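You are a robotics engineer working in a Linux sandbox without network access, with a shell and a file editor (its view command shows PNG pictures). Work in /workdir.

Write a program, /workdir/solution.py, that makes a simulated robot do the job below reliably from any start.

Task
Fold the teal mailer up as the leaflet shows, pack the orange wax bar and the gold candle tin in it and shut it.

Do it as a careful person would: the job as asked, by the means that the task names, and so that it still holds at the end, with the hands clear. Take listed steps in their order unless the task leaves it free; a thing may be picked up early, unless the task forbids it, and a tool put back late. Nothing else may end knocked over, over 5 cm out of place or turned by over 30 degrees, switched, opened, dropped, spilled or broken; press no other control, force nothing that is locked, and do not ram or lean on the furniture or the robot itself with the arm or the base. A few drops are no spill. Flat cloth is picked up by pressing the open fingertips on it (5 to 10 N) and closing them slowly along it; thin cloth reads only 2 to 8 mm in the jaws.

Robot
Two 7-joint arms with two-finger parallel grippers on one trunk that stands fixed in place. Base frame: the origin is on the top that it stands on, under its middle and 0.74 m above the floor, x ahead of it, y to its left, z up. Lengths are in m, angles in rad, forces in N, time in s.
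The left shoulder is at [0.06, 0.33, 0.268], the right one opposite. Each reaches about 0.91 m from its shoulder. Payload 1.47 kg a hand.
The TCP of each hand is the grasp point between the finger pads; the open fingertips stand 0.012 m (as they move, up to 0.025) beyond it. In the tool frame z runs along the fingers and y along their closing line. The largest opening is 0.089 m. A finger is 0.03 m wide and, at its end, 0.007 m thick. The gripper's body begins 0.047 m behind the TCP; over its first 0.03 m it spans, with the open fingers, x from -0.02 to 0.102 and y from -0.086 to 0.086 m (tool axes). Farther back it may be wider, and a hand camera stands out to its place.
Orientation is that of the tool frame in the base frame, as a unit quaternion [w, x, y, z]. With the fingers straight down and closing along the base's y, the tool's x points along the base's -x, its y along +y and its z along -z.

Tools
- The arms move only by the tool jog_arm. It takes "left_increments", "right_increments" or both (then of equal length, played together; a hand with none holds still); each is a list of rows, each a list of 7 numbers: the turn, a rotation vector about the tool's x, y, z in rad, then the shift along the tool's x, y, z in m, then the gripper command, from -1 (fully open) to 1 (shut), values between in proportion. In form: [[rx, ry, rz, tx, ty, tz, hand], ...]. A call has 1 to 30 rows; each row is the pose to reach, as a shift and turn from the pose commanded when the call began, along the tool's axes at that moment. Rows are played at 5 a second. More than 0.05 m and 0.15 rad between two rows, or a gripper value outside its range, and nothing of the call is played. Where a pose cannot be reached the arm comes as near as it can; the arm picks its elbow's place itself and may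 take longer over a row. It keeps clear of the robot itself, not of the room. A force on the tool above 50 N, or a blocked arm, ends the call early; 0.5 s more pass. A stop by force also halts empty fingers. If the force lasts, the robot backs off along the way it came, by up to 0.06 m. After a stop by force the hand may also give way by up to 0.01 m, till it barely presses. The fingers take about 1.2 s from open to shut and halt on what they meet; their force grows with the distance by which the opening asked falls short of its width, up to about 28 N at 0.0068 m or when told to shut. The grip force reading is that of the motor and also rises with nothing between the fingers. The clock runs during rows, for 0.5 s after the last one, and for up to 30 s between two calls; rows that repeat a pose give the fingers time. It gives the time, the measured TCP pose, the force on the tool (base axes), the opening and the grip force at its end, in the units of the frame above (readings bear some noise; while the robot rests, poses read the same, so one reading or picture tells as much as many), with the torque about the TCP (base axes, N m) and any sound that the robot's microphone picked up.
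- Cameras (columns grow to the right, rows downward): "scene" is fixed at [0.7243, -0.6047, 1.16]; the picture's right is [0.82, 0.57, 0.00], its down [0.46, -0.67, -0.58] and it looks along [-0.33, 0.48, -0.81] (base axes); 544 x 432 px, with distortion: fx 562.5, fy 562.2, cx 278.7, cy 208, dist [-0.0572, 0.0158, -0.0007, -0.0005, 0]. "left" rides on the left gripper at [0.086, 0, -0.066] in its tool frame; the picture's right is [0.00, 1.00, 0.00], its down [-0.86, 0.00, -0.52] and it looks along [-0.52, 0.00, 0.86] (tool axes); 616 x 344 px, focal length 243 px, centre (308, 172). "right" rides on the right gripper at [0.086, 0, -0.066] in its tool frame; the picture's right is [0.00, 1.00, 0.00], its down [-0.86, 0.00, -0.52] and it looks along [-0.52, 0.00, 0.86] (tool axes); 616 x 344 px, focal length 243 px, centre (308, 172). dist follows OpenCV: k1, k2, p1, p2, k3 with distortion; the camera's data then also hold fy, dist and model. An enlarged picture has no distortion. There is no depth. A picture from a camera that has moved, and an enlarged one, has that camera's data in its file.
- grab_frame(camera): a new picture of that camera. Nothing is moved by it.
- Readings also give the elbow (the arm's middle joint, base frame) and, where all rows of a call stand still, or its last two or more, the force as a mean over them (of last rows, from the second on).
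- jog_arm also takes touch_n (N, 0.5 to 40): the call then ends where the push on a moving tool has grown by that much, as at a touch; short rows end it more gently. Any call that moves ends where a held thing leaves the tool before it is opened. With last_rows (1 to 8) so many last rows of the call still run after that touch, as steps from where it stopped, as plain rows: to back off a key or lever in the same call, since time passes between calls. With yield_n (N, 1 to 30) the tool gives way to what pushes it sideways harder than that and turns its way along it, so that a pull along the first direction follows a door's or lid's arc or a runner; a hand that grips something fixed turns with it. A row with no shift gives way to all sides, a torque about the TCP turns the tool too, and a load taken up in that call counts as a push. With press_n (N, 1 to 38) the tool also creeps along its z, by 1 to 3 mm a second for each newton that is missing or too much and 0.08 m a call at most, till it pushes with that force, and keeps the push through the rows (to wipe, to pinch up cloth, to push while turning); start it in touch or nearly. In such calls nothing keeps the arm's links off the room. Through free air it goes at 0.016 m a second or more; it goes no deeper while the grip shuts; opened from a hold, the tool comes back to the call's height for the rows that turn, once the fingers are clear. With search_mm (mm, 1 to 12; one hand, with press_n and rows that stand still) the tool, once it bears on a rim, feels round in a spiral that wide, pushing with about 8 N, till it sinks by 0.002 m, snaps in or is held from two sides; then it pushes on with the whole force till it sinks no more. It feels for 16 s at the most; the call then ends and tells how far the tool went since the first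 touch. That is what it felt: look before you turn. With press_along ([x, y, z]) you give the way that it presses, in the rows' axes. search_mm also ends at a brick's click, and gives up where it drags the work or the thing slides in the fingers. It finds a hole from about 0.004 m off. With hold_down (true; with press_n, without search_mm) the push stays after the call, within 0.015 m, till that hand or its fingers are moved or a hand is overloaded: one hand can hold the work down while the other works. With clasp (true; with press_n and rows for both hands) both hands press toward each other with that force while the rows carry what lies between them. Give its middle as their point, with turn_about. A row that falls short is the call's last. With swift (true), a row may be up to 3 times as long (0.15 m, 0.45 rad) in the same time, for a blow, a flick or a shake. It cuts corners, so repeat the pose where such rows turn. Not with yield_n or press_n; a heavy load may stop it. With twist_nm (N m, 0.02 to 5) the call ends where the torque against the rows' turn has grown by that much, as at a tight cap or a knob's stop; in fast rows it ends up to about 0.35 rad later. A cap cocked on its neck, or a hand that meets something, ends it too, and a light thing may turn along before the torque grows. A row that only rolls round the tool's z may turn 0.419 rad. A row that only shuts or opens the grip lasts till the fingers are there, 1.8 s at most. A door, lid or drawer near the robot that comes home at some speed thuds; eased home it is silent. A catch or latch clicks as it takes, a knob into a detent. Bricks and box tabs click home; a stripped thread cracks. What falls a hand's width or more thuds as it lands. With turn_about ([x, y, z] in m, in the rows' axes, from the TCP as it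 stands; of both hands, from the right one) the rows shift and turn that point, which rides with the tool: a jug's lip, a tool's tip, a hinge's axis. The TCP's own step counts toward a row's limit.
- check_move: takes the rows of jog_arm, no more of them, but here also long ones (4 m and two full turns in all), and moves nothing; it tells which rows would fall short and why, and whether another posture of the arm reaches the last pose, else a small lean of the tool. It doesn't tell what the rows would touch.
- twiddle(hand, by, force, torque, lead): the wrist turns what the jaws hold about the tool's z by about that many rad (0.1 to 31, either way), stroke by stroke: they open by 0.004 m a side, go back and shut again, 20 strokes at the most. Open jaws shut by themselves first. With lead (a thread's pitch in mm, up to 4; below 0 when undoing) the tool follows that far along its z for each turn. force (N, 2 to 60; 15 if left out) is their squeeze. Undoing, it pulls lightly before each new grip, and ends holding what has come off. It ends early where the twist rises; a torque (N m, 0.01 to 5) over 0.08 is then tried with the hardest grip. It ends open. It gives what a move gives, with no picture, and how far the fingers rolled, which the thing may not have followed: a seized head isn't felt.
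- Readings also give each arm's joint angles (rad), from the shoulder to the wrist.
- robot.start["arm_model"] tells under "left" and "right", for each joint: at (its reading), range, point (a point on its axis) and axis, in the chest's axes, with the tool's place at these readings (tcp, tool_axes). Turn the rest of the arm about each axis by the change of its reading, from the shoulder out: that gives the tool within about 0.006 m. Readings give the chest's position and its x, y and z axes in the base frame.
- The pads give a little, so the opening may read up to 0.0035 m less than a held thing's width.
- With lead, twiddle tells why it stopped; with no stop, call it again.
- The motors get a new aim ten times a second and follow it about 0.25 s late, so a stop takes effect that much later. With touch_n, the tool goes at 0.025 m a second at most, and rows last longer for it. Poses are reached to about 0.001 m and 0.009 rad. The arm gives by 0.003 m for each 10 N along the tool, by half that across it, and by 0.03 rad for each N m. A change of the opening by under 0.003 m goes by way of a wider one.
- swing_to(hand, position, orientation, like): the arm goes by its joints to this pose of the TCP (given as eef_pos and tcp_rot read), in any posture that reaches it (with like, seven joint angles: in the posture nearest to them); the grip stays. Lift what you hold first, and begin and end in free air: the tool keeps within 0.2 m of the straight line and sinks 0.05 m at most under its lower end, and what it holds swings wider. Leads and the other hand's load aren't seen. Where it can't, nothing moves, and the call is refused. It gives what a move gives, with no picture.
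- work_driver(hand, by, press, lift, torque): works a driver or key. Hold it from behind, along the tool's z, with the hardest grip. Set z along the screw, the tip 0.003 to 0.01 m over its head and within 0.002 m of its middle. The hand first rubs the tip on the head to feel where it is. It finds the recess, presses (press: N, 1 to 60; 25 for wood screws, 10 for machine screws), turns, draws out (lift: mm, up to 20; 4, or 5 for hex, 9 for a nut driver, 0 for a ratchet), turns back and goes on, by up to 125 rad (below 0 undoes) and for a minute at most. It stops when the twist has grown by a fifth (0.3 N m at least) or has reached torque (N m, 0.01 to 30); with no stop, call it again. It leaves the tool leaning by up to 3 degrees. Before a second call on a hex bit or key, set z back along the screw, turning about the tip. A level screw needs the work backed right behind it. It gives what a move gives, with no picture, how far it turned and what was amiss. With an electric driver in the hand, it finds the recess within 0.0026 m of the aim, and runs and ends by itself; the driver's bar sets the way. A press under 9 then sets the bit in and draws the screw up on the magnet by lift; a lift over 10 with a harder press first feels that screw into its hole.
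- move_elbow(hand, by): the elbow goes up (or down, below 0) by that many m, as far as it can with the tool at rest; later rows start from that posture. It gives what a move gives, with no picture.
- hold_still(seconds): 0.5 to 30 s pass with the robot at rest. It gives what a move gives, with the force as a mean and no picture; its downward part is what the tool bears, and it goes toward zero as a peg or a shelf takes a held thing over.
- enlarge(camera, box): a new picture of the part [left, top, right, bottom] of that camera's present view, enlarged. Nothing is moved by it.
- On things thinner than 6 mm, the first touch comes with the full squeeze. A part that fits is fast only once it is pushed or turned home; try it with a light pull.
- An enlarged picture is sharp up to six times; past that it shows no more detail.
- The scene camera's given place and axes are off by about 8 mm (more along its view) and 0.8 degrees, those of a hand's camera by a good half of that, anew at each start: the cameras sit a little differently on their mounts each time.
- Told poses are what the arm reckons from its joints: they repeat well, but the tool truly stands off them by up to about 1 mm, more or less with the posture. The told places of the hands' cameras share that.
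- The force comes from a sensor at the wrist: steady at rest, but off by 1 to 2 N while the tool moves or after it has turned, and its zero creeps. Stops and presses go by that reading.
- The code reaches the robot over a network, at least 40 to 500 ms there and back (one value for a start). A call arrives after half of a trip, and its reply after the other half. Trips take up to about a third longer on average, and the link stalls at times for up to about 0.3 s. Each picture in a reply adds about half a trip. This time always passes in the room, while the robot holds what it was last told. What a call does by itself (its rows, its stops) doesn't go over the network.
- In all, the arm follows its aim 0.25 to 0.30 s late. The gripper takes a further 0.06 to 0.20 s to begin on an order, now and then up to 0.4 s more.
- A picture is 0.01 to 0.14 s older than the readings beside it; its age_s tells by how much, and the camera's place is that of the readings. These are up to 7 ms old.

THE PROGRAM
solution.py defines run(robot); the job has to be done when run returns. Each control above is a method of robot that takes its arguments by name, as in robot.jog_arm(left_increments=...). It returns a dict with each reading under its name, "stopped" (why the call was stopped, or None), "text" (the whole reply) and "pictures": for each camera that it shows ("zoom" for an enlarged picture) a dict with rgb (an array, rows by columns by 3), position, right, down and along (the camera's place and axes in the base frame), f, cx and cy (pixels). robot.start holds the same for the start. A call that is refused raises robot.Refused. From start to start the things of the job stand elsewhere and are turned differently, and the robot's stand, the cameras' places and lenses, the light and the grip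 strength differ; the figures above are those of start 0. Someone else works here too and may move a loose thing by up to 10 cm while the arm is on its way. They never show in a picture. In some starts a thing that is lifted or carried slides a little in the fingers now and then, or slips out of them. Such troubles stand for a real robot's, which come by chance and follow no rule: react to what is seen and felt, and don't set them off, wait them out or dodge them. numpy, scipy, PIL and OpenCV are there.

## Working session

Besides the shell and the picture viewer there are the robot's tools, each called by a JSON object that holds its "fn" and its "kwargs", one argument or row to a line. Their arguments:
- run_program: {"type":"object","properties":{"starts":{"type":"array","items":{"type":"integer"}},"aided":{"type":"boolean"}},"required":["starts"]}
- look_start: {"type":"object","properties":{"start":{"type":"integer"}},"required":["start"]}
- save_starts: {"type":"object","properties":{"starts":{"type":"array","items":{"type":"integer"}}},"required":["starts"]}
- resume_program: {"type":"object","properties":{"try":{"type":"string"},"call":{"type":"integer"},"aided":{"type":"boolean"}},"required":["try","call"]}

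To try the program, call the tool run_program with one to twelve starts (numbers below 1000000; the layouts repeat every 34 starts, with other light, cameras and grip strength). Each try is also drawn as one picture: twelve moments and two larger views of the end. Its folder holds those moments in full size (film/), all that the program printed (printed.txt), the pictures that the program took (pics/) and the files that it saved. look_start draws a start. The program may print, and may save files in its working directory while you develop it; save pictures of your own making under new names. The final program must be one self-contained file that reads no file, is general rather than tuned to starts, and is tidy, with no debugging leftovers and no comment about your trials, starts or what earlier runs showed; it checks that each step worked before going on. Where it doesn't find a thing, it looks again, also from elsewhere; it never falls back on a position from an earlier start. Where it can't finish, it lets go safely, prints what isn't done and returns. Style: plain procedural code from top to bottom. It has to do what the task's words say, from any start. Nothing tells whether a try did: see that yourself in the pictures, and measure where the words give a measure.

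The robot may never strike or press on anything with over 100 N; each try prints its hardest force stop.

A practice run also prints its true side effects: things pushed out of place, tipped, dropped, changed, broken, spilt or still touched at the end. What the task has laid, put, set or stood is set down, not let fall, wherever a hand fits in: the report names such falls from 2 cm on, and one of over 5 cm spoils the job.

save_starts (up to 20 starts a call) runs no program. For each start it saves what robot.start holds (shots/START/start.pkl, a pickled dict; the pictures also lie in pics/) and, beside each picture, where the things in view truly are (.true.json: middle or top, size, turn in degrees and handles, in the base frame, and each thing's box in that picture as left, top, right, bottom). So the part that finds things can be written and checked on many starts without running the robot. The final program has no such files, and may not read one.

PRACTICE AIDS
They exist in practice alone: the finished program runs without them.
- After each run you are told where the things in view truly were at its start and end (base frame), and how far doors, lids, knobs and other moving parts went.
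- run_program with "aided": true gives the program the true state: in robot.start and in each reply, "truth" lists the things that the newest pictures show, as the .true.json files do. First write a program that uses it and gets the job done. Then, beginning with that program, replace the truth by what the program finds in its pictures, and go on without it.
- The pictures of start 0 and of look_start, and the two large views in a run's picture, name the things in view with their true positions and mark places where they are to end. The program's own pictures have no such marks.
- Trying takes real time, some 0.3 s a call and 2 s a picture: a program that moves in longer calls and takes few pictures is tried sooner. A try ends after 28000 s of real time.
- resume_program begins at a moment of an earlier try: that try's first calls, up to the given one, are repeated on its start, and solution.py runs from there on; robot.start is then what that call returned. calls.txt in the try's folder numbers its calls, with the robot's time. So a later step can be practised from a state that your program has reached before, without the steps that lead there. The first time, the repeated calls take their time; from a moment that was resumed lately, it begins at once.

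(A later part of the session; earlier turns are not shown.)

```bash
cd /workdir && wc -l prog/*.py && cat prog/z_dev.py && cat tools/mk tools/f tools/s
```

```text
  283 prog/a_base.py
  298 prog/b_vision.py
  380 prog/c_tray.py
  177 prog/d_pack.py
  136 prog/e_lid.py
   74 prog/z_dev.py
 1348 total


# ================= development hooks
import json as _json, pickle as _pickle, traceback as _tb, sys as _sys
import time as _time
_D={'t0':_time.time(),'n':0,'truth':{}}
def _say(*a):
    with open('say.txt','a') as f: print(*a,file=f)
def _f(v,d=0): return '('+' '.join(f'{x:.{d}f}' for x in v)+')'
_SH={'front wall':'F','back wall':'B','left front ear':'fe-','right front ear':'fe+','left back ear':'be-','right back ear':'be+','left outer wall':'o-','left wall top':'t-','left inner wall':'i-','right outer wall':'o+','right wall top':'t+','right inner wall':'i+','lid':'lid','left lid wing':'w-','right lid wing':'w+','tuck flap':'tk'}
def _angles(all=False):
    T=_D['truth']; L=_D.setdefault('last',{}); s=[]
    for k,v in _SH.items():
        if k in T and abs(T[k]['now']-(0 if all else L.get(k,0)))>1.5: s.append(f"{v}={T[k]['now']:.0f}"); L[k]=T[k]['now']
    for k,v in (('teal mailer','M'),('orange wax bar','bar'),('gold candle tin','tin')):
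        if k in T:
            m=T[k]; x=np.r_[np.array(m['centre'])*1000,m['yaw'],m['tilt']]
            if all or np.abs(x-L.get(k,1e9)).max()>1.5: s.append(v+_f(x)); L[k]=x
    return ' '.join(s)
_command,_play,_look,_fit,_see,_crease,_choose=command,play,look,fit_outline,see_good,crease_angle,choose_grasps
def _who():
    f=_sys._getframe(2)
    while f.f_code.co_name in ('go','move','rest','swing','untwist','set_gap','play','look','locate','command','dwell','<genexpr>','<dictcomp>'): f=f.f_back
    return f.f_code.co_name[:12]
def command(name,**k):
    if _D['n']>800 or _time.time()-_D['t0']>2400: _say('FAILED budget'); raise SystemExit
    r=_command(name,**k); _D['n']+=1
    for t in r.get('truth') or []: t['n']=_D['n']; _D['truth'][t['name'].replace('teal mailer ','')]=t
    with open('log.jsonl','a') as f: f.write(_json.dumps({'n':_D['n'],'name':name,'args':k,'r':{a:b for a,b in r.items() if a!='pictures'}})+'\n')
    if name!='grab_frame':
        _D['extra']=[l.split(': ',1)[-1][:110] for l in r['text'].split('\n') if 'out of reach' in l or not l.startswith(('left','right','chest','time_s','hardest','stop'))]
        if r['stopped']: _D['extra'].append('STOP '+r['stopped'][:70])
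        if name=='check_move': _say(_D['n'],'check_move',r['text'][:150])
        elif name!='jog_arm': _say(_D['n'],f"{r['time_s']:.0f}s",_who(),name,k.get('hand',''),'|',_angles(),'!!'+str(_D['extra']) if _D['extra'] else '')
    return r
def play(paths,**o):
    s=_play(paths,**o); r=state['reading']; m=''
    for h in SIDE:
        if h in paths:
            e=box_axes().T@(measured(h)[0]-paths[h][-1][0]); q=np.array(r[h+'_joint angles']); lim=np.array(state['model'][h]['range'])
            m+=' '+h[0].upper()+(' e'+_f(e) if length(e)>2.5 else '')+(f' g{gap_of(h):.1f}' if abs(gap_of(h)-state[h][2])>1 else '')
            if min((q-lim[:,0]).min(),(lim[:,1]-q).min())<0.15 or abs(q[2])>1.3 or q[5]<0.15: m+=' q'+_f(q,1)
        if length(force_on(h))>6.5: m+=f' F{h[0]}'+_f(force_on(h))
    _say(_D['n'],f"{r['time_s']:.0f}s",_who()+m,'|',_angles(),'!!'+str(_D['extra']) if _D['extra'] else '')
    return s
def _k(n): return n if isinstance(n,str) else ''.join(w[0] for w in n[0].split())+'+-'[n[1]<0]
def fit_outline(views,box,cal):
    with open('fits.pkl','ab') as f: _pickle.dump((_D['n'],[(v['hand'],v['position']) for v in views],{k:state.get(k) for k in ('fold','mounts','white','edge','model','chest')}|{'reading':{k:v for k,v in state['reading'].items() if 'joint' in k}},box,cal,_D['truth']),f)
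    o=_fit(views,box,cal); m=_D['truth'].get('teal mailer')
    _say(_D['n'],'  fit %.2f'%o[0],_f(o[1],1),'d'+_f(o[1]-box),'err'+_f(o[1]-[m['centre'][0]*1000,m['centre'][1]*1000,m['yaw']],1) if m and m['n']>=_D['n']-2 else '',' '.join(f'{_k(k)}={v:.0f}' for k,v in o[2].items() if k in ('back','lid') or abs(v-state['fold'][k])>3))
    return o
def see_good(view,name,*a):
    o=_see(view,name,*a); m=[t for k,t in _D['truth'].items() if k in ('orange '+name,'gold '+name)]
    _say(_D['n'],'  see',name,a or '',None if o is None else _f(o),('true'+_f(np.r_[np.array(m[0]['centre'])*1000,m[0]['yaw']%180])) if m else ''); return o
def crease_angle(views,name,c):
    o=_crease(views,name,c); s=np.array([overlap(views,state["box"],folded_panels({**state["fold"],name:a})) for a in c]); _say('   check',_k(name),o,_f(s-s[0])); return o
def choose_grasps(*a):
    o=_choose(*a); R=o[1][0][1]; _say('   grasp',o[0],'heading %.0f lean %.0f'%(atan2(R[1,0],R[0,0]),np.degrees(np.arccos(-R[2,2])))); return o
def run(robot):
    first=0
    if _RESUME:
        first,n,st=_pickle.loads(_RESUME); state.update(st,robot=robot); _D['n']=n
        for t in robot.start.get('truth') or []: t['n']=n; _D['truth'][t['name'].replace('teal mailer ','')]=t
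    else: begin(robot)
    for k in range(first,_LAST):
        _pickle.dump((k,_D['n'],{a:b for a,b in state.items() if a!='robot'} | {'reading':{a:b for a,b in state['reading'].items() if a not in ('pictures','truth')}}),open(f'stage{k}.pkl','wb'))
        _say('==',k,STEPS[k][1].__name__,'call',_D['n'],'edge',state.get('edge'),_angles(True))
        try: STEPS[k][1]()
        except Exception as e:
            _say('FAILED',repr(e) if isinstance(e,(RuntimeError,robot.Refused)) else _tb.format_exc())
            for c in ('left','right','scene'): command('grab_frame',camera=c)
            return
    _pickle.dump((_LAST,_D['n'],{a:b for a,b in state.items() if a!='robot'} | {'reading':{a:b for a,b in state['reading'].items() if a not in ('pictures','truth')}}),open(f'stage{_LAST}.pkl','wb'))
    _say('== END call',_D['n'],_angles(True))
#!/bin/bash
# mk final | mk [last] [run stage]
cd /workdir
cat prog/[a-y]_*.py > solution.py
if [ "$1" != final ]; then
python - "$@" >> solution.py <<'P'
import sys,glob,pickle
a=sys.argv[1:]; R=None
if len(a)>1:
    R=open(glob.glob(f'runs/{a[1]}*/stage{a[2]}.pkl')[0],'rb').read(); print('resume at call',pickle.loads(R)[1],file=sys.stderr)
print('_LAST=',a[0] if a else 'len(STEPS)'); print('_RESUME=',R)
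P
cat prog/z_dev.py >> solution.py
fi
python -m py_compile solution.py
#!/bin/bash
# f [run] [tail]: verdict per start
cd /workdir/runs; r=${1:-l}; [ $r = l ] && r=$(ls | tail -1 | cut -c1-3); date +%T
for d in ${r}*; do echo "#### $d $(grep '^==' $d/say.txt | tail -1 | cut -c1-215)"; grep -q FAILED $d/say.txt && grep -v '|  $' $d/say.txt | tail -n ${2:-4} | cut -c1-200; done; true
#!/bin/bash
# s [run] [pattern] [width]
cd /workdir/runs; r=${1:-l}; [ $r = l ] && r=$(ls | tail -1 | cut -c1-3); date +%T
for d in ${r}*; do echo "#### $d"; grep -E "${2:-.}" $d/say.txt | cut -c1-${3:-260}; done
```

```bash
cd /workdir && cat prog/a_base.py prog/b_vision.py
```

```text
"""Fold the teal mailer, pack the wax bar and the candle tin in it, and shut it.

Lengths are in mm and angles in degrees. A pose is (TCP position, tool axes, finger gap).
The mailer's frame has its origin under the middle of its floor: u runs along the front
wall toward the robot's left, v toward the lid, z up. A side is +1 (+u) or -1 (-u).
Flat card cannot be lifted off the table, so panels are lifted where they overhang its edge.
"""
import itertools
import re

import cv2
import numpy as np
from scipy import ndimage
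from scipy.spatial.transform import Rotation

HAND = {1: "left", -1: "right"}
SIDE = {"left": 1, "right": -1}
UP = np.array([0.0, 0.0, 1.0])
WORK_Y = -135

state = {}


# ---------------------------------------------------------------- geometry

def sin(angle):
    return np.sin(np.radians(angle))


def cos(angle):
    return np.cos(np.radians(angle))


def tan(angle):
    return np.tan(np.radians(angle))


def atan2(y, x):
    return np.degrees(np.arctan2(y, x))


def length(vector):
    return float(np.linalg.norm(vector))


def unit(vector):
    return np.array(vector, float) / length(vector)


def rotation(vector):
    return cv2.Rodrigues(np.array(vector, float))[0]


def rotation_vector(matrix):
    return Rotation.from_matrix(matrix).as_rotvec()


def turn(axis, angle):
    return rotation(unit(axis) * np.radians(angle))


def box_axes():
    return turn(UP, state["box"][2])


def to_base(point):
    return box_axes() @ np.array(point, float) + [state["box"][0], state["box"][1], 0]


def to_box(point):
    return box_axes().T @ (point - np.array([state["box"][0], state["box"][1], 0]))


def pointing_down(heading, lean=0):
    """Tool axes with the camera toward a heading of the base frame, leaning that way."""
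    return turn(UP, heading) @ turn([0, 1, 0], lean) @ np.diag([1.0, -1.0, -1.0])


def stance(heading, lean_u=0, lean_v=0):
    """Tool axes with the camera toward a heading from +u and the wrist leaning along u and v."""
    axis = np.cross(UP, [tan(lean_u), tan(lean_v), 0])
    lean = turn(axis, atan2(length(axis), 1)) if length(axis) > 1e-9 else np.eye(3)
    return box_axes() @ lean @ pointing_down(heading)


def outward(side, lean_out=0, lean_v=0, forward=0):
    """A stance with the camera toward the given side, turned to the front by `forward`."""
    return stance(-90 + side * (90 - forward), side * lean_out, lean_v)


def tip_reach(gap):
    """How far the fingertips stand beyond the TCP at this gap."""
    return np.sqrt(55 ** 2 - (gap / 2 - 9) ** 2) - 30


def tip(point, axes, gap=0, part=(0, 0, 0)):
    """The pose that puts a part of the fingertips (tool axes) at a point of the mailer's frame."""
    return to_base(point) - axes @ (np.array(part, float) + UP * tip_reach(gap)), axes, gap


def tip_against(point, normal, axes):
    """The pose in which the nearest corner of the shut fingertips touches a face at a point."""
    facing = np.clip(axes.T @ box_axes() @ np.array(normal, float) / 0.25, -1, 1)
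    return tip(point, axes, 0, facing * [-15, -7, 0])


def shifted(pose, du=0, dv=0, dz=0):
    return pose[0] + box_axes() @ [du, dv, dz], pose[1], pose[2]


def drawn_back(pose, distance):
    return pose[0] - distance * pose[1][:, 2], pose[1], pose[2]


def with_gap(pose, gap):
    return pose[0], pose[1], gap


def pitched(pose, v, z, angle):
    """The pose turned forward about the line along u through (v, z)."""
    pivot, matrix = to_base((0, v, z)), turn(box_axes()[:, 0], angle)
    return pivot + matrix @ (pose[0] - pivot), matrix @ pose[1], pose[2]


# ---------------------------------------------------------------- arm model

def arm_links(hand, joints):
    """Joint points, joint axes, TCP and tool axes for these joint readings."""
    model = state["model"][hand]
    matrix, shift, points, axes = np.eye(3), state["chest"], [], []
    for zero, point, axis, joint in zip(model["at"], model["point"], model["axis"], joints):
        point, axis = np.array(point) * 1000, np.array(axis)
        points.append(matrix @ point + shift)
        axes.append(matrix @ axis)
        step = rotation(axis * (joint - zero))
        shift, matrix = shift + matrix @ (point - step @ point), matrix @ step
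    tcp = matrix @ model["tcp"] * 1000 + shift
    return np.array(points), np.array(axes), tcp, matrix @ np.array(model["tool_axes"]).T


def arm_balls(hand, joints):
    """Balls (middle, radius) that stand for the elbow, the forearm and the gripper."""
    points, axes, tcp, tool = arm_links(hand, joints)
    bend = points[4] + axes[4] * ((points[3] - points[4]) @ axes[4])
    elbow = [(points[2], 60)] + [(point + axes[3] * k, 60) for point in (points[3], bend) for k in (-85, 85)]
    forearm = [(bend + (points[4] - bend) * k, 55) for k in (0.25, 0.5, 0.75, 1)]
    gripper = [(tcp + tool @ ball[:3], ball[3]) for ball in (
        (0, 0, -90, 50), (0, 0, -160, 50), (0, 0, -205, 50), (0, 0, -250, 50), (93, 0, -78, 33),
        (0, 70, -50, 18), (0, -70, -50, 18), (0, 48, 0, 14), (0, -48, 0, 14), (-40, 0, -100, 25))]
    return elbow, forearm, gripper


def solve_joints(hand, joints, pose, steps, elbow_free=True):
    """Move the model's joints toward a pose; also gives the distance that is left."""
    for _ in range(steps):
        points, axes, tcp, tool = arm_links(hand, joints)
        error = np.r_[pose[0] - tcp, 300 * rotation_vector(pose[1] @ tool.T)]
        slope = np.vstack([np.cross(axes, tcp - points).T, 300 * axes.T])
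        slope[:, 2] *= elbow_free
        change = slope.T @ np.linalg.solve(slope @ slope.T + 30 * np.eye(6), error)
        joints = joints + change * 0.6 / max(0.6, np.abs(change).max())
    return joints, length(error)


def plain_posture(hand, pose, twist=0.62):
    """Joints that reach a pose with the elbow up; a left elbow that leans back is turned off the room's wall."""
    wrist = pose[0] - 250 * pose[1][:, 2] - state["shoulder"][hand]
    guess = np.array([-SIDE[hand] * np.arctan2(wrist[1], wrist[0]), 0.2, 0, 2.2, 0, 0.8, 0])
    joints = solve_joints(hand, guess, pose, 20, elbow_free=False)[0]
    twist *= np.clip(-joints[1] / 0.3, 0, 1) * (hand == "left")
    return solve_joints(hand, joints + [-twist, 0, twist, 0, 0, 0, 0], pose, 8, elbow_free=False)[0]


# ---------------------------------------------------------------- motion

def command(name, **arguments):
    reply = getattr(state["robot"], name)(**arguments)
    if "left_eef_pos" in reply:
        state["reading"] = reply
    state["clicks"] += reply["text"].count("click")
    return reply


def gap_of(hand):
    return state["reading"][hand + "_finger_gap"] * 1000


def force_on(hand):
    """The force on the tool, in the mailer's axes."""
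    return box_axes().T @ state["reading"][hand + "_force"]


def measured(hand):
    w, x, y, z = state["reading"][hand + "_tcp_rot"]
    position = np.array(state["reading"][hand + "_eef_pos"]) * 1000
    return position, Rotation.from_quat([x, y, z, w]).as_matrix(), gap_of(hand)


def rows_between(start, end, speed, count=None):
    spin = rotation_vector(start[1].T @ end[1])
    count = count or int(5 * max(length(end[0] - start[0]) / speed, length(spin) / 0.65)) + 1
    return [(start[0] + (end[0] - start[0]) * k / count, start[1] @ rotation(spin * k / count), end[2])
            for k in range(1, count + 1)]


def increments(paths):
    """The robot's rows for these paths of poses."""
    return {hand + "_increments": [np.r_[rotation_vector(state[hand][1].T @ axes),
                                         state[hand][1].T @ (position - state[hand][0]) / 1000,
                                         np.clip(1 - gap / 44.5, -1, 1)].tolist() for position, axes, gap in path]
            for hand, path in paths.items()}


def reachable(hand, *poses):
    return "would fall short" not in command("check_move", **increments({hand: poses}))["text"]


def play(paths, **options):
    """Play up to 30 rows of poses for one hand or both; gives the number of rows that were played."""
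    reply = command("jog_arm", **increments(paths), **options)
    why = reply["stopped"] or " ".join(reply[key] for key in reply if "out of reach" in key)
    played = int((re.findall(r"row (\d+)", why) or [len(path) for path in paths.values()])[0])
    state.update({hand: path[played - 1] for hand, path in paths.items()})
    lag = max(length(state[hand][0] - measured(hand)[0]) for hand in paths)
    if why:
        state.update({hand: with_gap(measured(hand), state[hand][2])
                      for hand in (SIDE if reply["stopped"] else paths)})
    if "its limit" in why or "blocked" in why or ("short by" in why and lag > 45):
        raise RuntimeError("a move ended early: " + why)
    return played


def move(routes, speed=200):
    """Lead the hands through their lists of poses at the same time."""
    for _ in range(10):
        paths = {hand: [row for start, end in zip([state[hand]] + list(poses), poses)
                        for row in rows_between(start, end, speed)] for hand, poses in routes.items()}
        count = max(len(path) for path in paths.values())
        paths = {hand: path + path[-1:] * (count - len(path)) for hand, path in paths.items()}
        played = play({hand: path[:30] for hand, path in paths.items()})
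        if played == count:
            return
        routes = {hand: path[played:] for hand, path in paths.items()}
    raise RuntimeError("a move keeps falling short")


def go(hand, *poses, speed=200):
    move({hand: poses}, speed)


def feel_to(hand, pose, force):
    """Go slowly to a pose, but stop at a touch; gives the distance that was left."""
    play({hand: rows_between(state[hand], pose, 26)}, touch_n=force)
    return length(state[hand][0] - pose[0])


def set_gap(hand, gap):
    go(hand, with_gap(state[hand], gap))


def swing(hand, pose, twist=0.62):
    """Reach a pose by the joints, which also straightens the arm's posture."""
    x, y, z, w = Rotation.from_matrix(pose[1]).as_quat().tolist()
    like = plain_posture(hand, pose, twist).tolist()
    try:
        arrived = not command("swing_to", hand=hand, position=(pose[0] / 1000).tolist(),
                              orientation=[w, x, y, z], like=like)["stopped"]
    except state["robot"].Refused:
        arrived = False
    state[hand] = with_gap(pose if arrived else measured(hand), state[hand][2])
    if not arrived or state[hand][2] != pose[2]:
        go(hand, pose)


def untwist(hand):
    if abs(state["reading"][hand + "_joint angles"][2] - plain_posture(hand, state[hand])[2]) > 0.12:
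        swing(hand, state[hand])


def dwell(seconds):
    command("hold_still", seconds=seconds)


# ---------------------------------------------------------------- the mailer's shape

def blank_panels():
    """name: (parent, a point of its crease, the way it extends, its outline), all lying flat."""
    def both_halves(half):
        return half + [(-u, v) for u, v in reversed(half)]

    panels = {
        "floor": (None, None, None, both_halves([(98.3, -56.5), (98.3, 56.5)])),
        "front": ("floor", (0, -56.5), (0, -1), both_halves([(95, -56.5), (95, -119), (10, -119), (5, -109)])),
        "back": ("floor", (0, 56.5), (0, 1), both_halves([(95, 56.5), (95, 119.1)])),
        "lid": ("back", (0, 119.1), (0, 1), both_halves([(87.2, 119.1), (87.2, 229.5)])),
        "flap": ("lid", (0, 229.5), (0, 1), both_halves([(81, 229.5), (80, 268), (75, 279), (64, 284)]))}
    ear = [(95, 59.5), (141, 59.5), (146.5, 64), (146.5, 101), (121, 115), (95, 116.5)]
    wing = [(87.2, 121.5), (100, 125), (112, 133), (124, 145), (139.5, 168), (139.5, 201), (87.2, 221)]
    for side in (1, -1):
        for name, parent, outline in (
                ("front ear", "front", [(u, -v) for u, v in ear]),
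                ("back ear", "back", ear),
                ("wing", "lid", wing),
                ("outer", "floor", [(98.3, -57.5), (161.3, -57.5), (161.3, 57.5), (98.3, 57.5)]),
                ("top", ("outer", side), [(161.3, -53.5), (168.1, -53.5), (168.1, 53.5), (161.3, 53.5)]),
                ("inner", ("top", side), [(168.1, -53.5), (229, -50), (229, 50), (168.1, 53.5)])):
            panels[name, side] = (parent, (side * outline[0][0], 0), (side, 0),
                                  [(side * u, v) for u, v in outline])
    return panels


PANELS = blank_panels()


def folded_panels(fold):
    """Each panel's corners and normal in the mailer's frame, for these crease angles."""
    placed, shape = {}, []
    for name, (parent, crease, way, outline) in PANELS.items():
        matrix, shift = placed.get(parent, (np.eye(3), 1.5 * UP))
        if fold.get(name):
            step, pivot = turn([way[1], -way[0], 0], fold[name]), np.r_[crease, 0]
            matrix, shift = matrix @ step, shift + matrix @ (pivot - step @ pivot)
        placed[name] = matrix, shift
        shape.append((np.array(outline) @ matrix[:, :2].T + shift, matrix[:, 2]))
    return shape


# ---------------------------------------------------------------- cameras

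def take_view(hand):
    """A picture from a hand's camera, sorted into teal parts, warm-coloured ones and those the robot hides."""
    view = dict(command("grab_frame", camera=hand)["pictures"][hand], hand=hand)
    rgb = cv2.GaussianBlur(view["rgb"].astype(np.float32), (0, 0), 0.6)
    palest = rgb[rgb.min(2) >= np.percentile(rgb.min(2), 85)]
    white = state["white"].setdefault(hand, np.median(palest, 0))
    red, green, blue = np.moveaxis(rgb * white.mean() / white, 2, 0)
    view["teal"] = (green - red) / (green + red + 20) - 0.1
    view["warmth"] = (red - blue) / palest.mean()
    black = (red < 0.4 * palest.mean()) & (red < 1.7 * blue + 10)
    view["hidden"] = (black | arm_mask(view, HAND[-SIDE[hand]])) & (view["teal"] < 0)
    votes = np.where(view["teal"] > 0, 1, np.where(view["hidden"], 0, -1)).astype(np.float32)
    view["votes"] = cv2.resize(votes, None, fx=0.25, fy=0.25, interpolation=cv2.INTER_AREA)
    return view


def arm_mask(view, hand):
    """The pixels that an arm may cover."""
    camera, mask = camera_of(view), np.zeros(view["teal"].shape, np.uint8)
    for middle, radius in itertools.chain(*arm_balls(hand, state["reading"][hand + "_joint angles"])):
        depth = (middle - camera[0]) @ camera[1][:, 2]
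        if depth > 1.5 * radius:
            cv2.circle(mask, to_pixels(view, camera, middle[None])[0].astype(int).tolist(),
                       int(1.1 * view["f"] * radius / depth), 1, -1)
    return mask > 0


def camera_of(view, mounts=None):
    """The camera's place and axes, corrected for how it sits on its mount."""
    mount = (mounts or state["mounts"])[view["hand"]]
    axes = np.column_stack([view["right"], view["down"], view["along"]])
    return np.array(view["position"]) * 1000 + axes @ mount[:3], axes @ rotation(np.radians(mount[3:]))


def to_pixels(view, camera, points):
    seen = (points - camera[0]) @ camera[1]
    return view["f"] * seen[:, :2] / np.maximum(seen[:, 2:], 5) + [view["cx"], view["cy"]]


def to_plane(view, pixels, height):
    """Where the rays through these pixels meet a level plane."""
    place, axes = camera_of(view)
    rays = np.c_[(pixels - [view["cx"], view["cy"]]) / view["f"], np.ones(len(pixels))] @ axes.T
    return place + rays * (height - place[2]) / np.minimum(rays[:, 2:], -1e-3)


def sample(image, pixels, outside=np.nan):
    return ndimage.map_coordinates(image.astype(np.float32), [pixels[..., 1], pixels[..., 0]],
                                   order=1, cval=outside)


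def climb(score, start, steps, rounds):
    """Maximise a score by trying steps along each number, halving them round by round."""
    best = np.array(start, float)
    top = score(best)
    for size in 0.5 ** np.arange(rounds):
        for _ in range(12):
            trials = [best + sign * size * step for step in np.diag(steps) if step.any() for sign in (1, -1)]
            scores = [score(trial) for trial in trials]
            if max(scores) <= top:
                break
            best, top = trials[int(np.argmax(scores))], max(scores)
    return best, top


# ---------------------------------------------------------------- seeing the mailer

def seen_faces(view, box, shape, mounts=None):
    """The camera and the card faces turned toward it, in the frame of a mailer lying at `box`."""
    place, axes = camera_of(view, mounts)
    back = turn(UP, -box[2])
    place = back @ (place - [box[0], box[1], 0])
    return (place, back @ axes), [corners + 1.5 * normal * np.sign((place - corners[0]) @ normal)
                                  for corners, normal in shape]


def silhouette(view, box, shape, shrink):
    camera, faces = seen_faces(view, box, shape)
    mask = np.zeros(np.array(view["teal"].shape) // shrink, np.uint8)
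    for face in faces:
        pixels = (to_pixels(view, camera, face) + 0.5) / shrink - 0.5
        cv2.fillPoly(mask, [np.round(pixels * 16).astype(np.int32)], 1, shift=4)
    return mask


def overlap(views, box, shape):
    return sum(view["votes"][silhouette(view, box, shape, 4) > 0].sum() for view in views)


def outline_pixels(view, box, shape, mounts, slide=0.0):
    """Pixels of points 5 mm apart along all panel edges."""
    camera, faces = seen_faces(view, box, shape, mounts)
    starts = np.vstack(faces)
    edges = np.vstack([np.roll(face, -1, 0) for face in faces]) - starts
    counts = (np.linalg.norm(edges, axis=1) / 5 + 0.13).astype(int)
    along = np.concatenate([(np.arange(count) + 0.5 + slide) / count for count in counts])
    return to_pixels(view, camera, starts.repeat(counts, 0) + edges.repeat(counts, 0) * along[:, None])


def match_outline(view, box, shape, mounts, span):
    """Which outline points can be seen, their normals, and how far out the teal's rim lies (nan: none)."""
    pixels = outline_pixels(view, box, shape, mounts)
    normals = (outline_pixels(view, box, shape, mounts, 0.1) - pixels) @ [[0, 1], [-1, 0]]
    normals /= np.linalg.norm(normals, axis=1, keepdims=True) + 1e-9
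    mask = silhouette(view, box, shape, 1)
    facing = sample(mask, pixels - 2.5 * normals) - sample(mask, pixels + 2.5 * normals)
    chosen = np.flatnonzero(np.abs(np.nan_to_num(facing)) > 0.9)
    normals = normals[chosen] * np.sign(facing[chosen, None])
    steps = np.arange(-span - 2.0, span + 3)
    probes = pixels[chosen, None] + normals[:, None] * steps[:, None]
    teal, hidden = sample(view["teal"], probes), sample(view["hidden"], probes, 1) > 0.5
    inner, outer = teal[:, 1:-3], teal[:, 2:-2]
    rim = (inner > 0) & (outer <= 0) & (teal[:, :-4] > 0) & (teal[:, 4:] <= 0) & ~hidden[:, 4:]
    offsets = np.where(rim, steps[1:-3] + inner / np.maximum(inner - outer, 1e-6), np.inf)
    offsets = np.take_along_axis(offsets, np.abs(offsets).argmin(1)[:, None], 1)[:, 0]
    clear = ~(hidden[:, span] | hidden[:, span + 4]) | (np.abs(offsets) < 2)
    return chosen[clear], normals[clear], np.where(np.isfinite(offsets), offsets, np.nan)[clear]


def fit_outline(views, box, calibrate):
    """Fit the mailer's place, its bent creases and perhaps the camera mounts to the teal's rim.

    Gives the share of the visible outline that matches, then box, fold and mounts.
    """
    bent = list(state["fold"])
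    spread = np.r_[15, 15, 6, [4] * len(bent), [3, 3, 3, 0.3, 0.3, 0.3] * 2 * calibrate]

    def unpack(numbers):
        change = numbers * spread
        fold = {name: state["fold"][name] + change[3 + k] for k, name in enumerate(bent)}
        mounts = dict(zip(SIDE, change[-12:].reshape(2, 6))) if calibrate else state["mounts"]
        return box + change[:3], fold, mounts

    def along_normals(numbers):
        place, fold, mounts = unpack(numbers)
        shape = folded_panels(fold)
        return np.concatenate([(outline_pixels(view, place, shape, mounts)[chosen] * normals).sum(1)
                               for view, (chosen, normals, _) in zip(views, matches)])

    numbers, nudges = np.zeros(len(spread)), np.eye(len(spread))
    for span in (16, 12, 8, 5, 4, 4):
        place, fold, mounts = unpack(numbers)
        matches = [match_outline(view, place, folded_panels(fold), mounts, span) for view in views]
        offsets = np.nan_to_num(np.concatenate([match[2] for match in matches]), nan=1e3)
        weights = 0.3 / (1 + (offsets / (0.45 * span)) ** 2) ** 2
        here = along_normals(numbers)
        slope = np.array([along_normals(numbers + 0.01 * nudge) - here for nudge in nudges]) / 0.01
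        numbers = numbers + np.linalg.solve((slope * weights) @ slope.T + nudges,
                                            (slope * weights) @ offsets - numbers)
    return ((np.abs(offsets) < 3).sum() / max(len(offsets), 80),) + unpack(numbers)


def search_mailer(views, reach, swivel):
    """The place near the expected one at which the mailer's shape covers the most teal."""
    shape = folded_panels(state["fold"])
    shifts, swivels = np.arange(-reach, reach + 1, 50), np.arange(-swivel, swivel + 1, 20)
    grid = [state["box"] + change for change in itertools.product(shifts, shifts, swivels)]
    grid.sort(key=lambda box: -overlap(views, box, shape))
    peaks = [climb(lambda box: overlap(views, box, shape), box, [20, 20, 8], 4) for box in grid[:4]]
    return max(peaks, key=lambda peak: peak[1])[0]


def look():
    """Find the mailer again with both hand cameras; gives the views, or None if it is not seen."""
    views = [take_view(hand) for hand in SIDE]
    fits = [fit_outline(views, state["box"], False)]
    if fits[0][0] < 0.7:
        fits.append(fit_outline(views, search_mailer(views, 100, 40), False))
    share, box, fold, _ = max(fits, key=lambda fit: fit[0])
    if share < 0.4:
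        return None
    state["box"] = box
    state["fold"].update({name: angle for name, angle in fold.items() if name in ("back", "lid")})
    return views


def crease_angle(views, name, candidates):
    """The candidate angle of a crease that suits the views best; the first one wins a near tie."""
    scores = [overlap(views, state["box"], folded_panels({**state["fold"], name: angle}))
              for angle in candidates]
    scores[0] += 6
    return candidates[int(np.argmax(scores))]


def find_table_edge(views):
    """The x at which the pale table top ends in front of the work place, or None."""
    xs, ys = np.arange(200.0, 600), np.arange(WORK_Y - 150.0, WORK_Y + 200, 5)
    grid = np.array([(x, y, 0) for y in ys for x in xs])
    found = []
    for view in views:
        pixels = to_pixels(view, camera_of(view), grid).reshape(len(ys), len(xs), 2)
        blue = np.where((view["teal"] > 0) | view["hidden"], np.nan, view["rgb"][..., 2])
        profile = sample(blue, pixels)
        drop = np.nan_to_num(profile[:, :-6] - profile[:, 6:])
        found += list(xs[drop.argmax(1) + 3][drop.max(1) > 0.2 * state["white"][view["hand"]][2]])
    found = np.array(found)
    agreeing = max((found[np.abs(found - x) < 5] for x in found), key=len, default=[])
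    return float(np.median(agreeing)) if len(agreeing) >= 20 else None


# ---------------------------------------------------------------- seeing the goods

GOODS = {
    "wax bar": {"rim": np.array([(45, 21), (-45, 21), (-45, -21), (45, -21)]),
                "height": 17, "width": 42, "coloured": (0.8, 2), "slot": -35},
    "candle tin": {"rim": np.array([(27 * cos(a), 27 * sin(a)) for a in range(0, 360, 15)]),
                   "height": 20, "width": 54, "coloured": (0.15, 0.85), "slot": 32}}


def see_good(view, name, foot=0, held=False):
    """(x, y, heading) of a good whose underside is at about the height `foot`, or None.

    It is known by its outline and by the share of it that is warm in colour: the tin has a pale label.
    """
    def likeness(numbers):
        x, y, heading, nearer, tilt = numbers
        corners = solid @ (turn(box_axes()[:, 0], tilt) @ turn(UP, heading)).T + middle_at(x, y, nearer)
        model = cv2.convexHull(to_pixels(view, camera, corners).astype(np.float32))
        shared = cv2.intersectConvexConvex(model, hull)[0]
        return shared / (cv2.contourArea(model) + cv2.contourArea(hull) - shared) - doubt

    def middle_at(x, y, nearer):
        middle = np.array([x, y, foot + good["height"] / 2])
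        return middle + nearer * unit(camera[0] - middle)

    good, camera = GOODS[name], camera_of(view)
    solid = np.array([(*point, z * good["height"]) for point in good["rim"] for z in (-0.5, 0.5)])
    grid = np.indices(view["warmth"].shape)[::-1].reshape(2, -1).T
    spots = to_plane(view, grid, foot + good["height"] / 2)[:, :2].reshape(*view["warmth"].shape, 2)
    allowed = ((spots > [-90, -470]) & (spots < [state["edge"] + 5 + 40 * held, 470])).all(2)
    allowed &= (np.linalg.norm(spots - camera[0][:2], axis=2) < 470) & ~view["hidden"]
    if held:
        allowed &= np.linalg.norm(spots - state[view["hand"]][0][:2], axis=2) < 110
    best, top = None, 0.75
    for level in (0.11, 0.19, 0.3, 0.46):
        mask = allowed & (view["warmth"] > level)
        labels = ndimage.label(cv2.dilate(mask.astype(np.uint8), np.ones((3, 3), np.uint8)))[0] * mask
        for label in np.flatnonzero(np.bincount(labels.ravel())[1:] > 80) + 1:
            patch = labels == label
            centre, radius = cv2.minEnclosingCircle(spots[patch].astype(np.float32))
            if not 20 < radius < 90 or np.percentile(view["warmth"][patch], 97) < 0.36:
                continue
            hull = cv2.convexHull(grid[patch.ravel()].astype(np.float32))
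            coloured = patch.sum() / (cv2.contourArea(hull) + cv2.arcLength(hull, True) / 2)
            doubt = 0 if good["coloured"][0] < coloured < good["coloured"][1] else 0.14
            start = max((np.r_[centre, heading, 0, 0] for heading in range(0, 180, 20)), key=likeness)
            (x, y, heading, nearer, _), score = climb(likeness, start, [4, 4, 8, 6 * held, 5 * held], 4)
            if score > top:
                best, top = np.r_[middle_at(x, y, nearer)[:2], heading], score
    return best
```

```bash
cd /workdir && cat prog/c_tray.py
```

```text
# ---------------------------------------------------------------- handling the mailer

def resting(side):
    """A pose beside the mailer that is clear of it and has it in view."""
    ahead = max(0, side * (state["box"][2] - 90))
    return tip(turn(UP, -side * ahead) @ [side * 175, -70, 160], outward(side, 8, -8, 20 + ahead), 80)


def rest(routes):
    """Lead hands along their routes to their resting poses."""
    move({hand: [*route, resting(SIDE[hand])] for hand, route in routes.items()})
    for hand in routes:
        untwist(hand)


def survey_pose(side, second=False):
    if second:
        return np.array([275.0, side * 150 - 70, 240]), pointing_down(side * 90), 89
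    return np.array([355.0, side * 170 - 55, 280]), pointing_down(0), 89


def locate():
    """Find the mailer from where the hands are, or else from higher up."""
    views = look()
    if views is None:
        free = {hand: state[hand] for hand in SIDE if hand != state["holder"]}
        move({hand: [with_gap(shifted(pose, SIDE[hand] * 30, -20, 80), 80)] for hand, pose in free.items()})
        views = look()
        move({hand: [pose] for hand, pose in free.items()})
    if views is None:
        raise RuntimeError("the mailer is not seen in the shape that it should have")
    return views


def approach(hand, route):
    """Follow a route to just short of the mailer, and follow the mailer if it has moved meanwhile."""
    go(hand, *route())
    for _ in range(3):
        locate()
        if length(route()[-1][0] - state[hand][0]) < 8:
            return
        go(hand, *route()[-2:])


def hold_front(side, u=50, axes=lambda side: outward(side, 15)):
    """Pinch the upright front wall from above with the hand of this side."""
    hand = HAND[side]
    for _ in range(3):
        approach(hand, lambda: [tip((side * (u + 15), -70, 125), axes(side), 40),
                                tip((side * u, -59, 90), axes(side), 40)])
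        go(hand, *[tip((side * u, v, z), axes(side), 40) for v, z in ((-59, 80), (-59, 28), (-56.5, 28))])
        go(hand, tip((side * u, -56.5, 28), axes(side)))
        if 1.5 < gap_of(hand) < 6:
            state["holder"], state["fold"]["front"] = hand, 90
            return
        go(hand, tip((side * u, -59, 28), axes(side), 40), tip((side * u, -59, 90), axes(side), 40))
    raise RuntimeError("the front wall could not be gripped")


def let_go():
    """Open the holding hand, draw it straight back and rest it."""
    hand = state["holder"]
    set_gap(hand, 30)
    state["holder"] = None
    rest({hand: [drawn_back(state[hand], 70)]})


def slide_to(inset, y, heading):
    """Slide the held mailer to `inset` behind the table's edge; the other hand keeps pace."""
    goal = np.array([state["edge"] - inset, y, heading], float)
    steps = int(max(length((goal - state["box"])[:2]) / 14, abs(goal[2] - state["box"][2]) / 3.5)) + 1
    position, axes, gap = state[state["holder"]]
    position, axes, routes = to_box(position), box_axes().T @ axes, {hand: [] for hand in SIDE}
    for box in np.linspace(state["box"], goal, steps + 1)[1:]:
        state["box"] = box
        for hand, route in routes.items():
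            holding = to_base(position), box_axes() @ axes, gap
            route.append(holding if hand == state["holder"] else resting(SIDE[hand]))
    move(routes)
    untwist(HAND[-SIDE[state["holder"]]])


def hold_at(side, inset, y, heading, **grip):
    """End with the mailer at the given place and its front wall held by the hand of this side."""
    for _ in range(4):
        if state["holder"] not in (None, HAND[side]):
            let_go()
        if state["holder"] is None:
            hold_front(side, **grip)
        slide_to(inset, y, heading)
        goal = state["box"]
        locate()
        if gap_of(HAND[side]) > 1.5 and length(state["box"] - goal) < 10:
            return
        let_go()
    raise RuntimeError("the mailer does not stay in the grip")


def press_down(hand, force):
    """Press the resting fingertips down, and a little toward the shoulder so that they do not skid."""
    way = 0.4 * unit((state["shoulder"][hand] - state[hand][0]) * [1, 1, 0]) - UP
    for _ in range(3):
        lack = force - force_on(hand)[2]
        if lack < 4:
            return
        position, axes, gap = state[hand]
        go(hand, (position + way * lack / 2.2, axes, gap), speed=30)


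def overfold(hand, end, pushing):
    """Push the front (-1) or back (+1) wall on to well past upright, as card springs back."""
    asked = 135
    for _ in range(5):
        position, axes, _ = measured(hand)
        _, v, z = to_box(position + axes @ [-15, 0, tip_reach(0)])
        lack = 145.5 - atan2(z - 1.5, end * v - 56.5)
        if lack < 1 or length(force_on(hand)) > 22:
            break
        asked += min(8, lack)
        go(hand, pushing(asked), speed=30)
    dwell(6)


# ---------------------------------------------------------------- folding the tray

def survey():
    """Find the flat blank and the table's edge, and calibrate the hand cameras on the blank."""
    for side in (-1, 1):
        swing(HAND[side], survey_pose(side))
    views = []
    for lift in (0, 60):
        for second in (False, True):
            move({HAND[side]: [shifted(survey_pose(side, second), dz=lift)] for side in HAND})
            views += [take_view(hand) for hand in SIDE]
        state["box"] = np.array([220.0, -60, 90])
        share, box, _, mounts = fit_outline(views[-4:], search_mailer(views[-2:], 200, 180), True)
        if share > 0.6:
            state.update(box=box, mounts=mounts)
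            state["edge"] = find_table_edge(views[-2:])
            if state["edge"] is not None:
                return
    raise RuntimeError("the flat mailer and a table edge before it were not both found")


def drag_to_edge():
    """Stroke the blank with the fingertips until its front wall overhangs the table; it follows in part.

    Fingertips dig in when pushed away from their shoulder, so strokes to the right are the right hand's.
    """
    def stand_aside(side):
        position = np.array([state["edge"] + 40, side * 255 - 50, 230])
        if length(state[HAND[side]][0] - position) > 20:
            swing(HAND[side], (position, pointing_down(side * 22 - 22), 89))

    follows, depth = np.array([0.43, 0.53]), 3
    for _ in range(16):
        middle = state["box"][:2]
        lack = [state["edge"] - 80 + 0.7 * abs(state["box"][2] - 90), WORK_Y] - middle
        if abs(lack[0]) < 8 and abs(lack[1]) < 20:
            stand_aside(-1)
            return
        stroke = np.clip(lack / follows, [-105, -150], [105, 150]) * ([1, 0] if abs(lack[1]) < 20 else [0, 1])
        side = -1 if stroke[1] < 0 else 1
        hand, axes = HAND[side], pointing_down(side * 20)
        start = np.r_[np.maximum(middle - 0.3 * stroke, [150, -1000]),
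                      tip_reach(0) + 3 - depth * (2 if stroke[1] else 1)]
        stand_aside(-side)
        swing(hand, (start + 90 * UP, axes, 0))
        go(hand, (start + 12 * UP, axes, 0))
        go(hand, (start, axes, 0), speed=40)
        if feel_to(hand, (start + np.r_[stroke, 0], axes, 0), 16) > 5:
            depth = max(1.5, depth - 0.75)
        state["box"] = state["box"] + np.r_[(state[hand][0] - start)[:2] * follows, 0]
        go(hand, shifted(state[hand], dz=100))
        locate()
    raise RuntimeError("the blank could not be drawn to the table's edge")


def raise_front_wall():
    """Pin the floor with the left hand and sweep the overhanging front wall up with the right."""
    def slanting():
        return pointing_down(np.clip(state["box"][2] - 90, -20, 10), 45)

    def pushing(angle):
        radius, back = (62.5, -14) if angle <= 45 else (48.5, 0)
        point = (-24, -56.5 - radius * cos(angle) - 1.5 * sin(angle), 1.5 + radius * sin(angle) - 1.5 * cos(angle))
        return tip(point, slanting(), 0, (-15, np.clip(30 * (slanting().T @ box_axes())[1, 1], -7, 7), back))

    def pinning(z):
        return tip((10, 30, z), stance(min(0, 45 - state["box"][2]), 18, 10), 0, (15, 0, 0))

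    for _ in range(4):
        drag_to_edge()
        before = state["box"]
        move({"left": [pinning(45)], "right": [tip((-24, -160, 60), slanting())]})
        locate()
        if length(state["box"] - before) < 8:
            go("left", pinning(12), pinning(-3), speed=50)
            press_down("left", 20)
            go("right", tip((-24, -142, -22), slanting(), 0, (-15, 0, 0)), pushing(-8))
            go("right", *[pushing(angle) for angle in range(0, 136, 5)], speed=100)
            overfold("right", -1, pushing)
            go("right", *[pushing(angle) for angle in range(140, 60, -10)], speed=100)
            state["fold"].update({"front": 84, ("front ear", 1): -8, ("front ear", -1): -8})
        rest({hand: [shifted(state[hand], dz=80)] for hand in SIDE})
        if "front" in state["fold"] and crease_angle(locate(), "front", (84, 45, 0)) == 84:
            return
        state["fold"].clear()
    raise RuntimeError("the front wall does not stand")


def raise_back_wall():
    """Tip the blank up by its front wall, catch the lid from below, press the floor flat and push on."""
    def pushing(angle):
        radius = np.interp(angle, [45, 80, 95], [205, 140, 52])
        point = (np.interp(angle, [45, 90], [15, 70]), 56.5 + radius * cos(angle) + 1.5 * sin(angle),
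                 1.5 + radius * sin(angle) - 1.5 * cos(angle))
        axes = stance(90, np.interp(angle, [45, 90, 140], [0, -15, -5]), np.interp(angle, [115, 145], [45, 20]))
        return tip(point, axes, 0, (-15, 0, 0))

    def corridor(x, y, heading):
        return np.array([x, y, 240.0]), pointing_down(heading), 0

    def holding(z=28, gap=0):
        return tip((35, -56.5, z), stance(0), gap)

    def pinning(z):
        return tip((135, -20, z), stance(0, 35), 0, (15, 0, 0))

    inset = min(18, state["edge"] - 320)
    for _ in range(3):
        if state["box"][2] > 96:
            hold_at(-1, 40, WORK_Y, 90)
        hold_at(1, inset, WORK_Y, 90, u=35, axes=outward)
        go("right", corridor(290, -280, -20), corridor(195, -190, 70), corridor(170, -135, 180),
           tip((15, 300, 150), stance(90, 0, 45)))
        go("left", *[pitched(holding(), -inset, 0, angle) for angle in range(3, 40, 3)])
        go("right", pitched(pitched(pushing(45), -58, 0, -32), -inset, 0, 32))
        go("left", pitched(holding(), -inset, 0, 32))
        state["box"] = np.array([state["edge"] - 63, state["box"][1], 90])
        move({"left": [pitched(holding(), -58, 0, 32)], "right": [pushing(45)]}, speed=50)
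        set_gap("left", 36)
        state["holder"] = None
        go("left", pitched(holding(100, 36), -58, 0, 32), pinning(90), pinning(35))
        state["box"][0] += 4
        go("left", pinning(4), speed=40)
        press_down("left", 22)
        state["fold"]["lid"] = 10
        if crease_angle([take_view("left")], "back", (35, 12, 0)) == 35:
            go("right", *[pushing(angle) for angle in (50, 55, 60, 65, 70, 75, 80, 83, 86, 89, 92, 95)], speed=100)
            go("right", *[pushing(angle) for angle in range(100, 136, 5)], speed=100)
            overfold("right", 1, pushing)
            go("right", *[pushing(angle) for angle in range(140, 99, -10)], speed=100)
            go("right", tip((60, 100, 75), stance(90, 0, 30)), tip((30, 135, 150), stance(90)))
        move({"left": [shifted(state["left"], 0, 0, 60), resting(1)], "right": [tip((20, 135, 275), stance(90))]})
        swing("right", shifted(resting(-1), 100, 0, 170))
        rest({hand: [] for hand in SIDE})
        state["fold"].update({"front": 84, "lid": 2, ("back ear", 1): -10, ("back ear", -1): -10})
        state["fold"]["back"] = crease_angle([take_view(hand) for hand in SIDE], "back", (85, 60, 30, 15, 0))
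        locate()
        if state["fold"]["back"] > 70:
            return
    raise RuntimeError("the back wall does not stand")


def straighten_back_wall():
    """Draw the lid forward by its top edge until its weight no longer tilts the back wall."""
    def route(*points):
        return [tip(point, stance(0, 8)) for point in points]

    for reach in (6, -2, -10):
        if state["fold"]["back"] + state["fold"]["lid"] >= 88:
            return
        go("left", *route((120, -10, 250), (45, 40, 250), (45, 140, 245), (45, 140, 205)))
        go("left", *route((45, reach, 205)), speed=100)
        dwell(2)
        rest({"left": route((45, 75, 205), (45, 80, 250), (120, -10, 250))})
        state["fold"].update(back=87, lid=4)
        locate()


def fold_ears(side):
    def pushing(end, angle, radius, z, axes):
        point = (side * (95 + radius * cos(angle) + 1.5 * sin(angle)),
                 end * (57.5 + end - radius * sin(angle) + 1.5 * cos(angle)), z)
        return tip_against(point, (side * sin(angle), end * cos(angle), 0), axes)

    def front(angle):
        axes = outward(side, 12, np.interp(angle, [90, 140], [-12, -4]), np.interp(angle, [60, 140], [0, 50]))
        return pushing(-1, angle, 38, 28, axes)

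    def back(angle):
        forward, lean = np.interp(angle, [20, 110], [0, 85]), np.interp(angle, [20, 110], [38, 25])
        axes = pointing_down(state["box"][2] - 90 + side * (90 - forward), lean)
        return pushing(1, angle, np.interp(angle, [0, 90], [42, 36]), np.interp(angle, [20, 70], [27, 22]), axes)

    def beside():
        return tip((side * 185, 40, 80), back(0)[1])

    hand = HAND[side]
    for _ in range(2):
        go(hand, beside(), shifted(back(-40), side * 45, 0, 5), back(-40))
        go(hand, *[back(angle) for angle in range(-33, 148, 10)], speed=100)
        dwell(4)
        go(hand, *[back(angle) for angle in range(140, 69, -10)], shifted(back(65), side * 20, -20, 50))
        go(hand, shifted(front(-45), dz=45), front(-45))
        go(hand, *[front(angle) for angle in range(-33, 148, 10)], speed=100)
        dwell(4)
        go(hand, *[front(angle) for angle in range(140, 69, -10)], shifted(front(65), dz=50), beside())
        state["fold"].update({("front ear", side): 87, ("back ear", side): 83})
        front_is_in = crease_angle([take_view(hand)], ("front ear", side), (87, -8)) == 87
        rest({hand: []})
        if front_is_in and crease_angle(locate(), ("back ear", side), (83, 20, 0)) == 83:
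            return
    raise RuntimeError("an ear still stands out")


def fold_all_ears():
    hold_at(1, 35, WORK_Y, 120, u=68, axes=lambda side: stance(180, 25))
    fold_ears(-1)
    slide_to(40, WORK_Y, 95)
    hold_at(-1, 35, WORK_Y + 25, 70)
    fold_ears(1)


def roll_side_wall(side):
    """Lift the outer wall, roll the inner wall over the ears and push till its tabs click home."""
    def lifting(angle):
        point = (side * (98 + 105 * cos(angle) + 8 * sin(angle)), -53, 1.5 + 105 * sin(angle) - 1.5 * cos(angle))
        return tip(point, stance(-90, 0, -45), 0, (-15, 0, -16))

    def tipping(angle):
        point = (side * (95 + 44 * cos(angle) + 11 * sin(angle)), -54.5, 64.5 + 44 * sin(angle) - 8 * cos(angle))
        ahead = np.interp(angle, [90, 120], [0, 16])
        return tip(point, stance(-90, 0, -45), 0, (ahead - 15, 0, ahead - 16))

    def rolling(angle):
        twist, radius = np.interp(angle, [150, 190], [0, 1]), np.interp(angle, [150, 230], [44, 52])
        axes = outward(side, np.interp(angle, [200, 250], [0, -8]), 40 * twist - 45, 90 - 90 * twist)
        normal = np.array([side * sin(angle), 0, -cos(angle)])
        margin = 5 + np.abs(axes.T @ box_axes() @ normal) @ [15, 6.5, 0]
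        return tip([side * (95 + radius * cos(angle)), 30 * twist - 45, 64.5 + radius * sin(angle)]
                   + margin * normal, axes)

    def pushing(u):
        return tip((side * u, -15, np.interp(u, [66, 120], [14, 24])), outward(side, -8, -5), 0, (15, 0, 0))

    def over(u, v, z):
        return tip((side * u, v, z), outward(side, -6, -5))

    hand = HAND[side]
    clicks = state["clicks"]
    go(hand, tip((side * 201, -110, 60), stance(-90, 0, -45)),
       tip((side * 201, -85, -18), stance(-90, 0, -45), 0, (-15, 0, 0)), lifting(-5))
    go(hand, *[lifting(angle) for angle in range(5, 86, 10)], *[tipping(angle) for angle in range(100, 141, 10)],
       *[rolling(angle) for angle in range(150, 241, 10)], speed=100)
    go(hand, pushing(66), pushing(100), speed=30)
    for u in range(106, 131, 4):
        go(hand, pushing(u), speed=30)
        if abs(force_on(hand)[0]) > 20:
            break
    go(hand, shifted(pushing(u - 14), dz=-8), over(64, -15, 22), speed=60)
    go(hand, over(64, -10, 80), over(93, 0, 80))
    for z in (61, 57, 54):
        go(hand, over(93, 0, z), speed=30)
        if state["clicks"] >= clicks + 2:
            rest({hand: [over(93, -20, 120)]})
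            state["fold"].update({(name, side): 90 for name in ("front ear", "back ear", "outer", "top", "inner")})
            return
    raise RuntimeError("the tabs of a side wall did not click home")


def roll_both_side_walls():
    hold_at(-1, 33, WORK_Y, 90)
    straighten_back_wall()
    roll_side_wall(1)
    hold_at(1, 33, WORK_Y, 90)
    roll_side_wall(-1)
```

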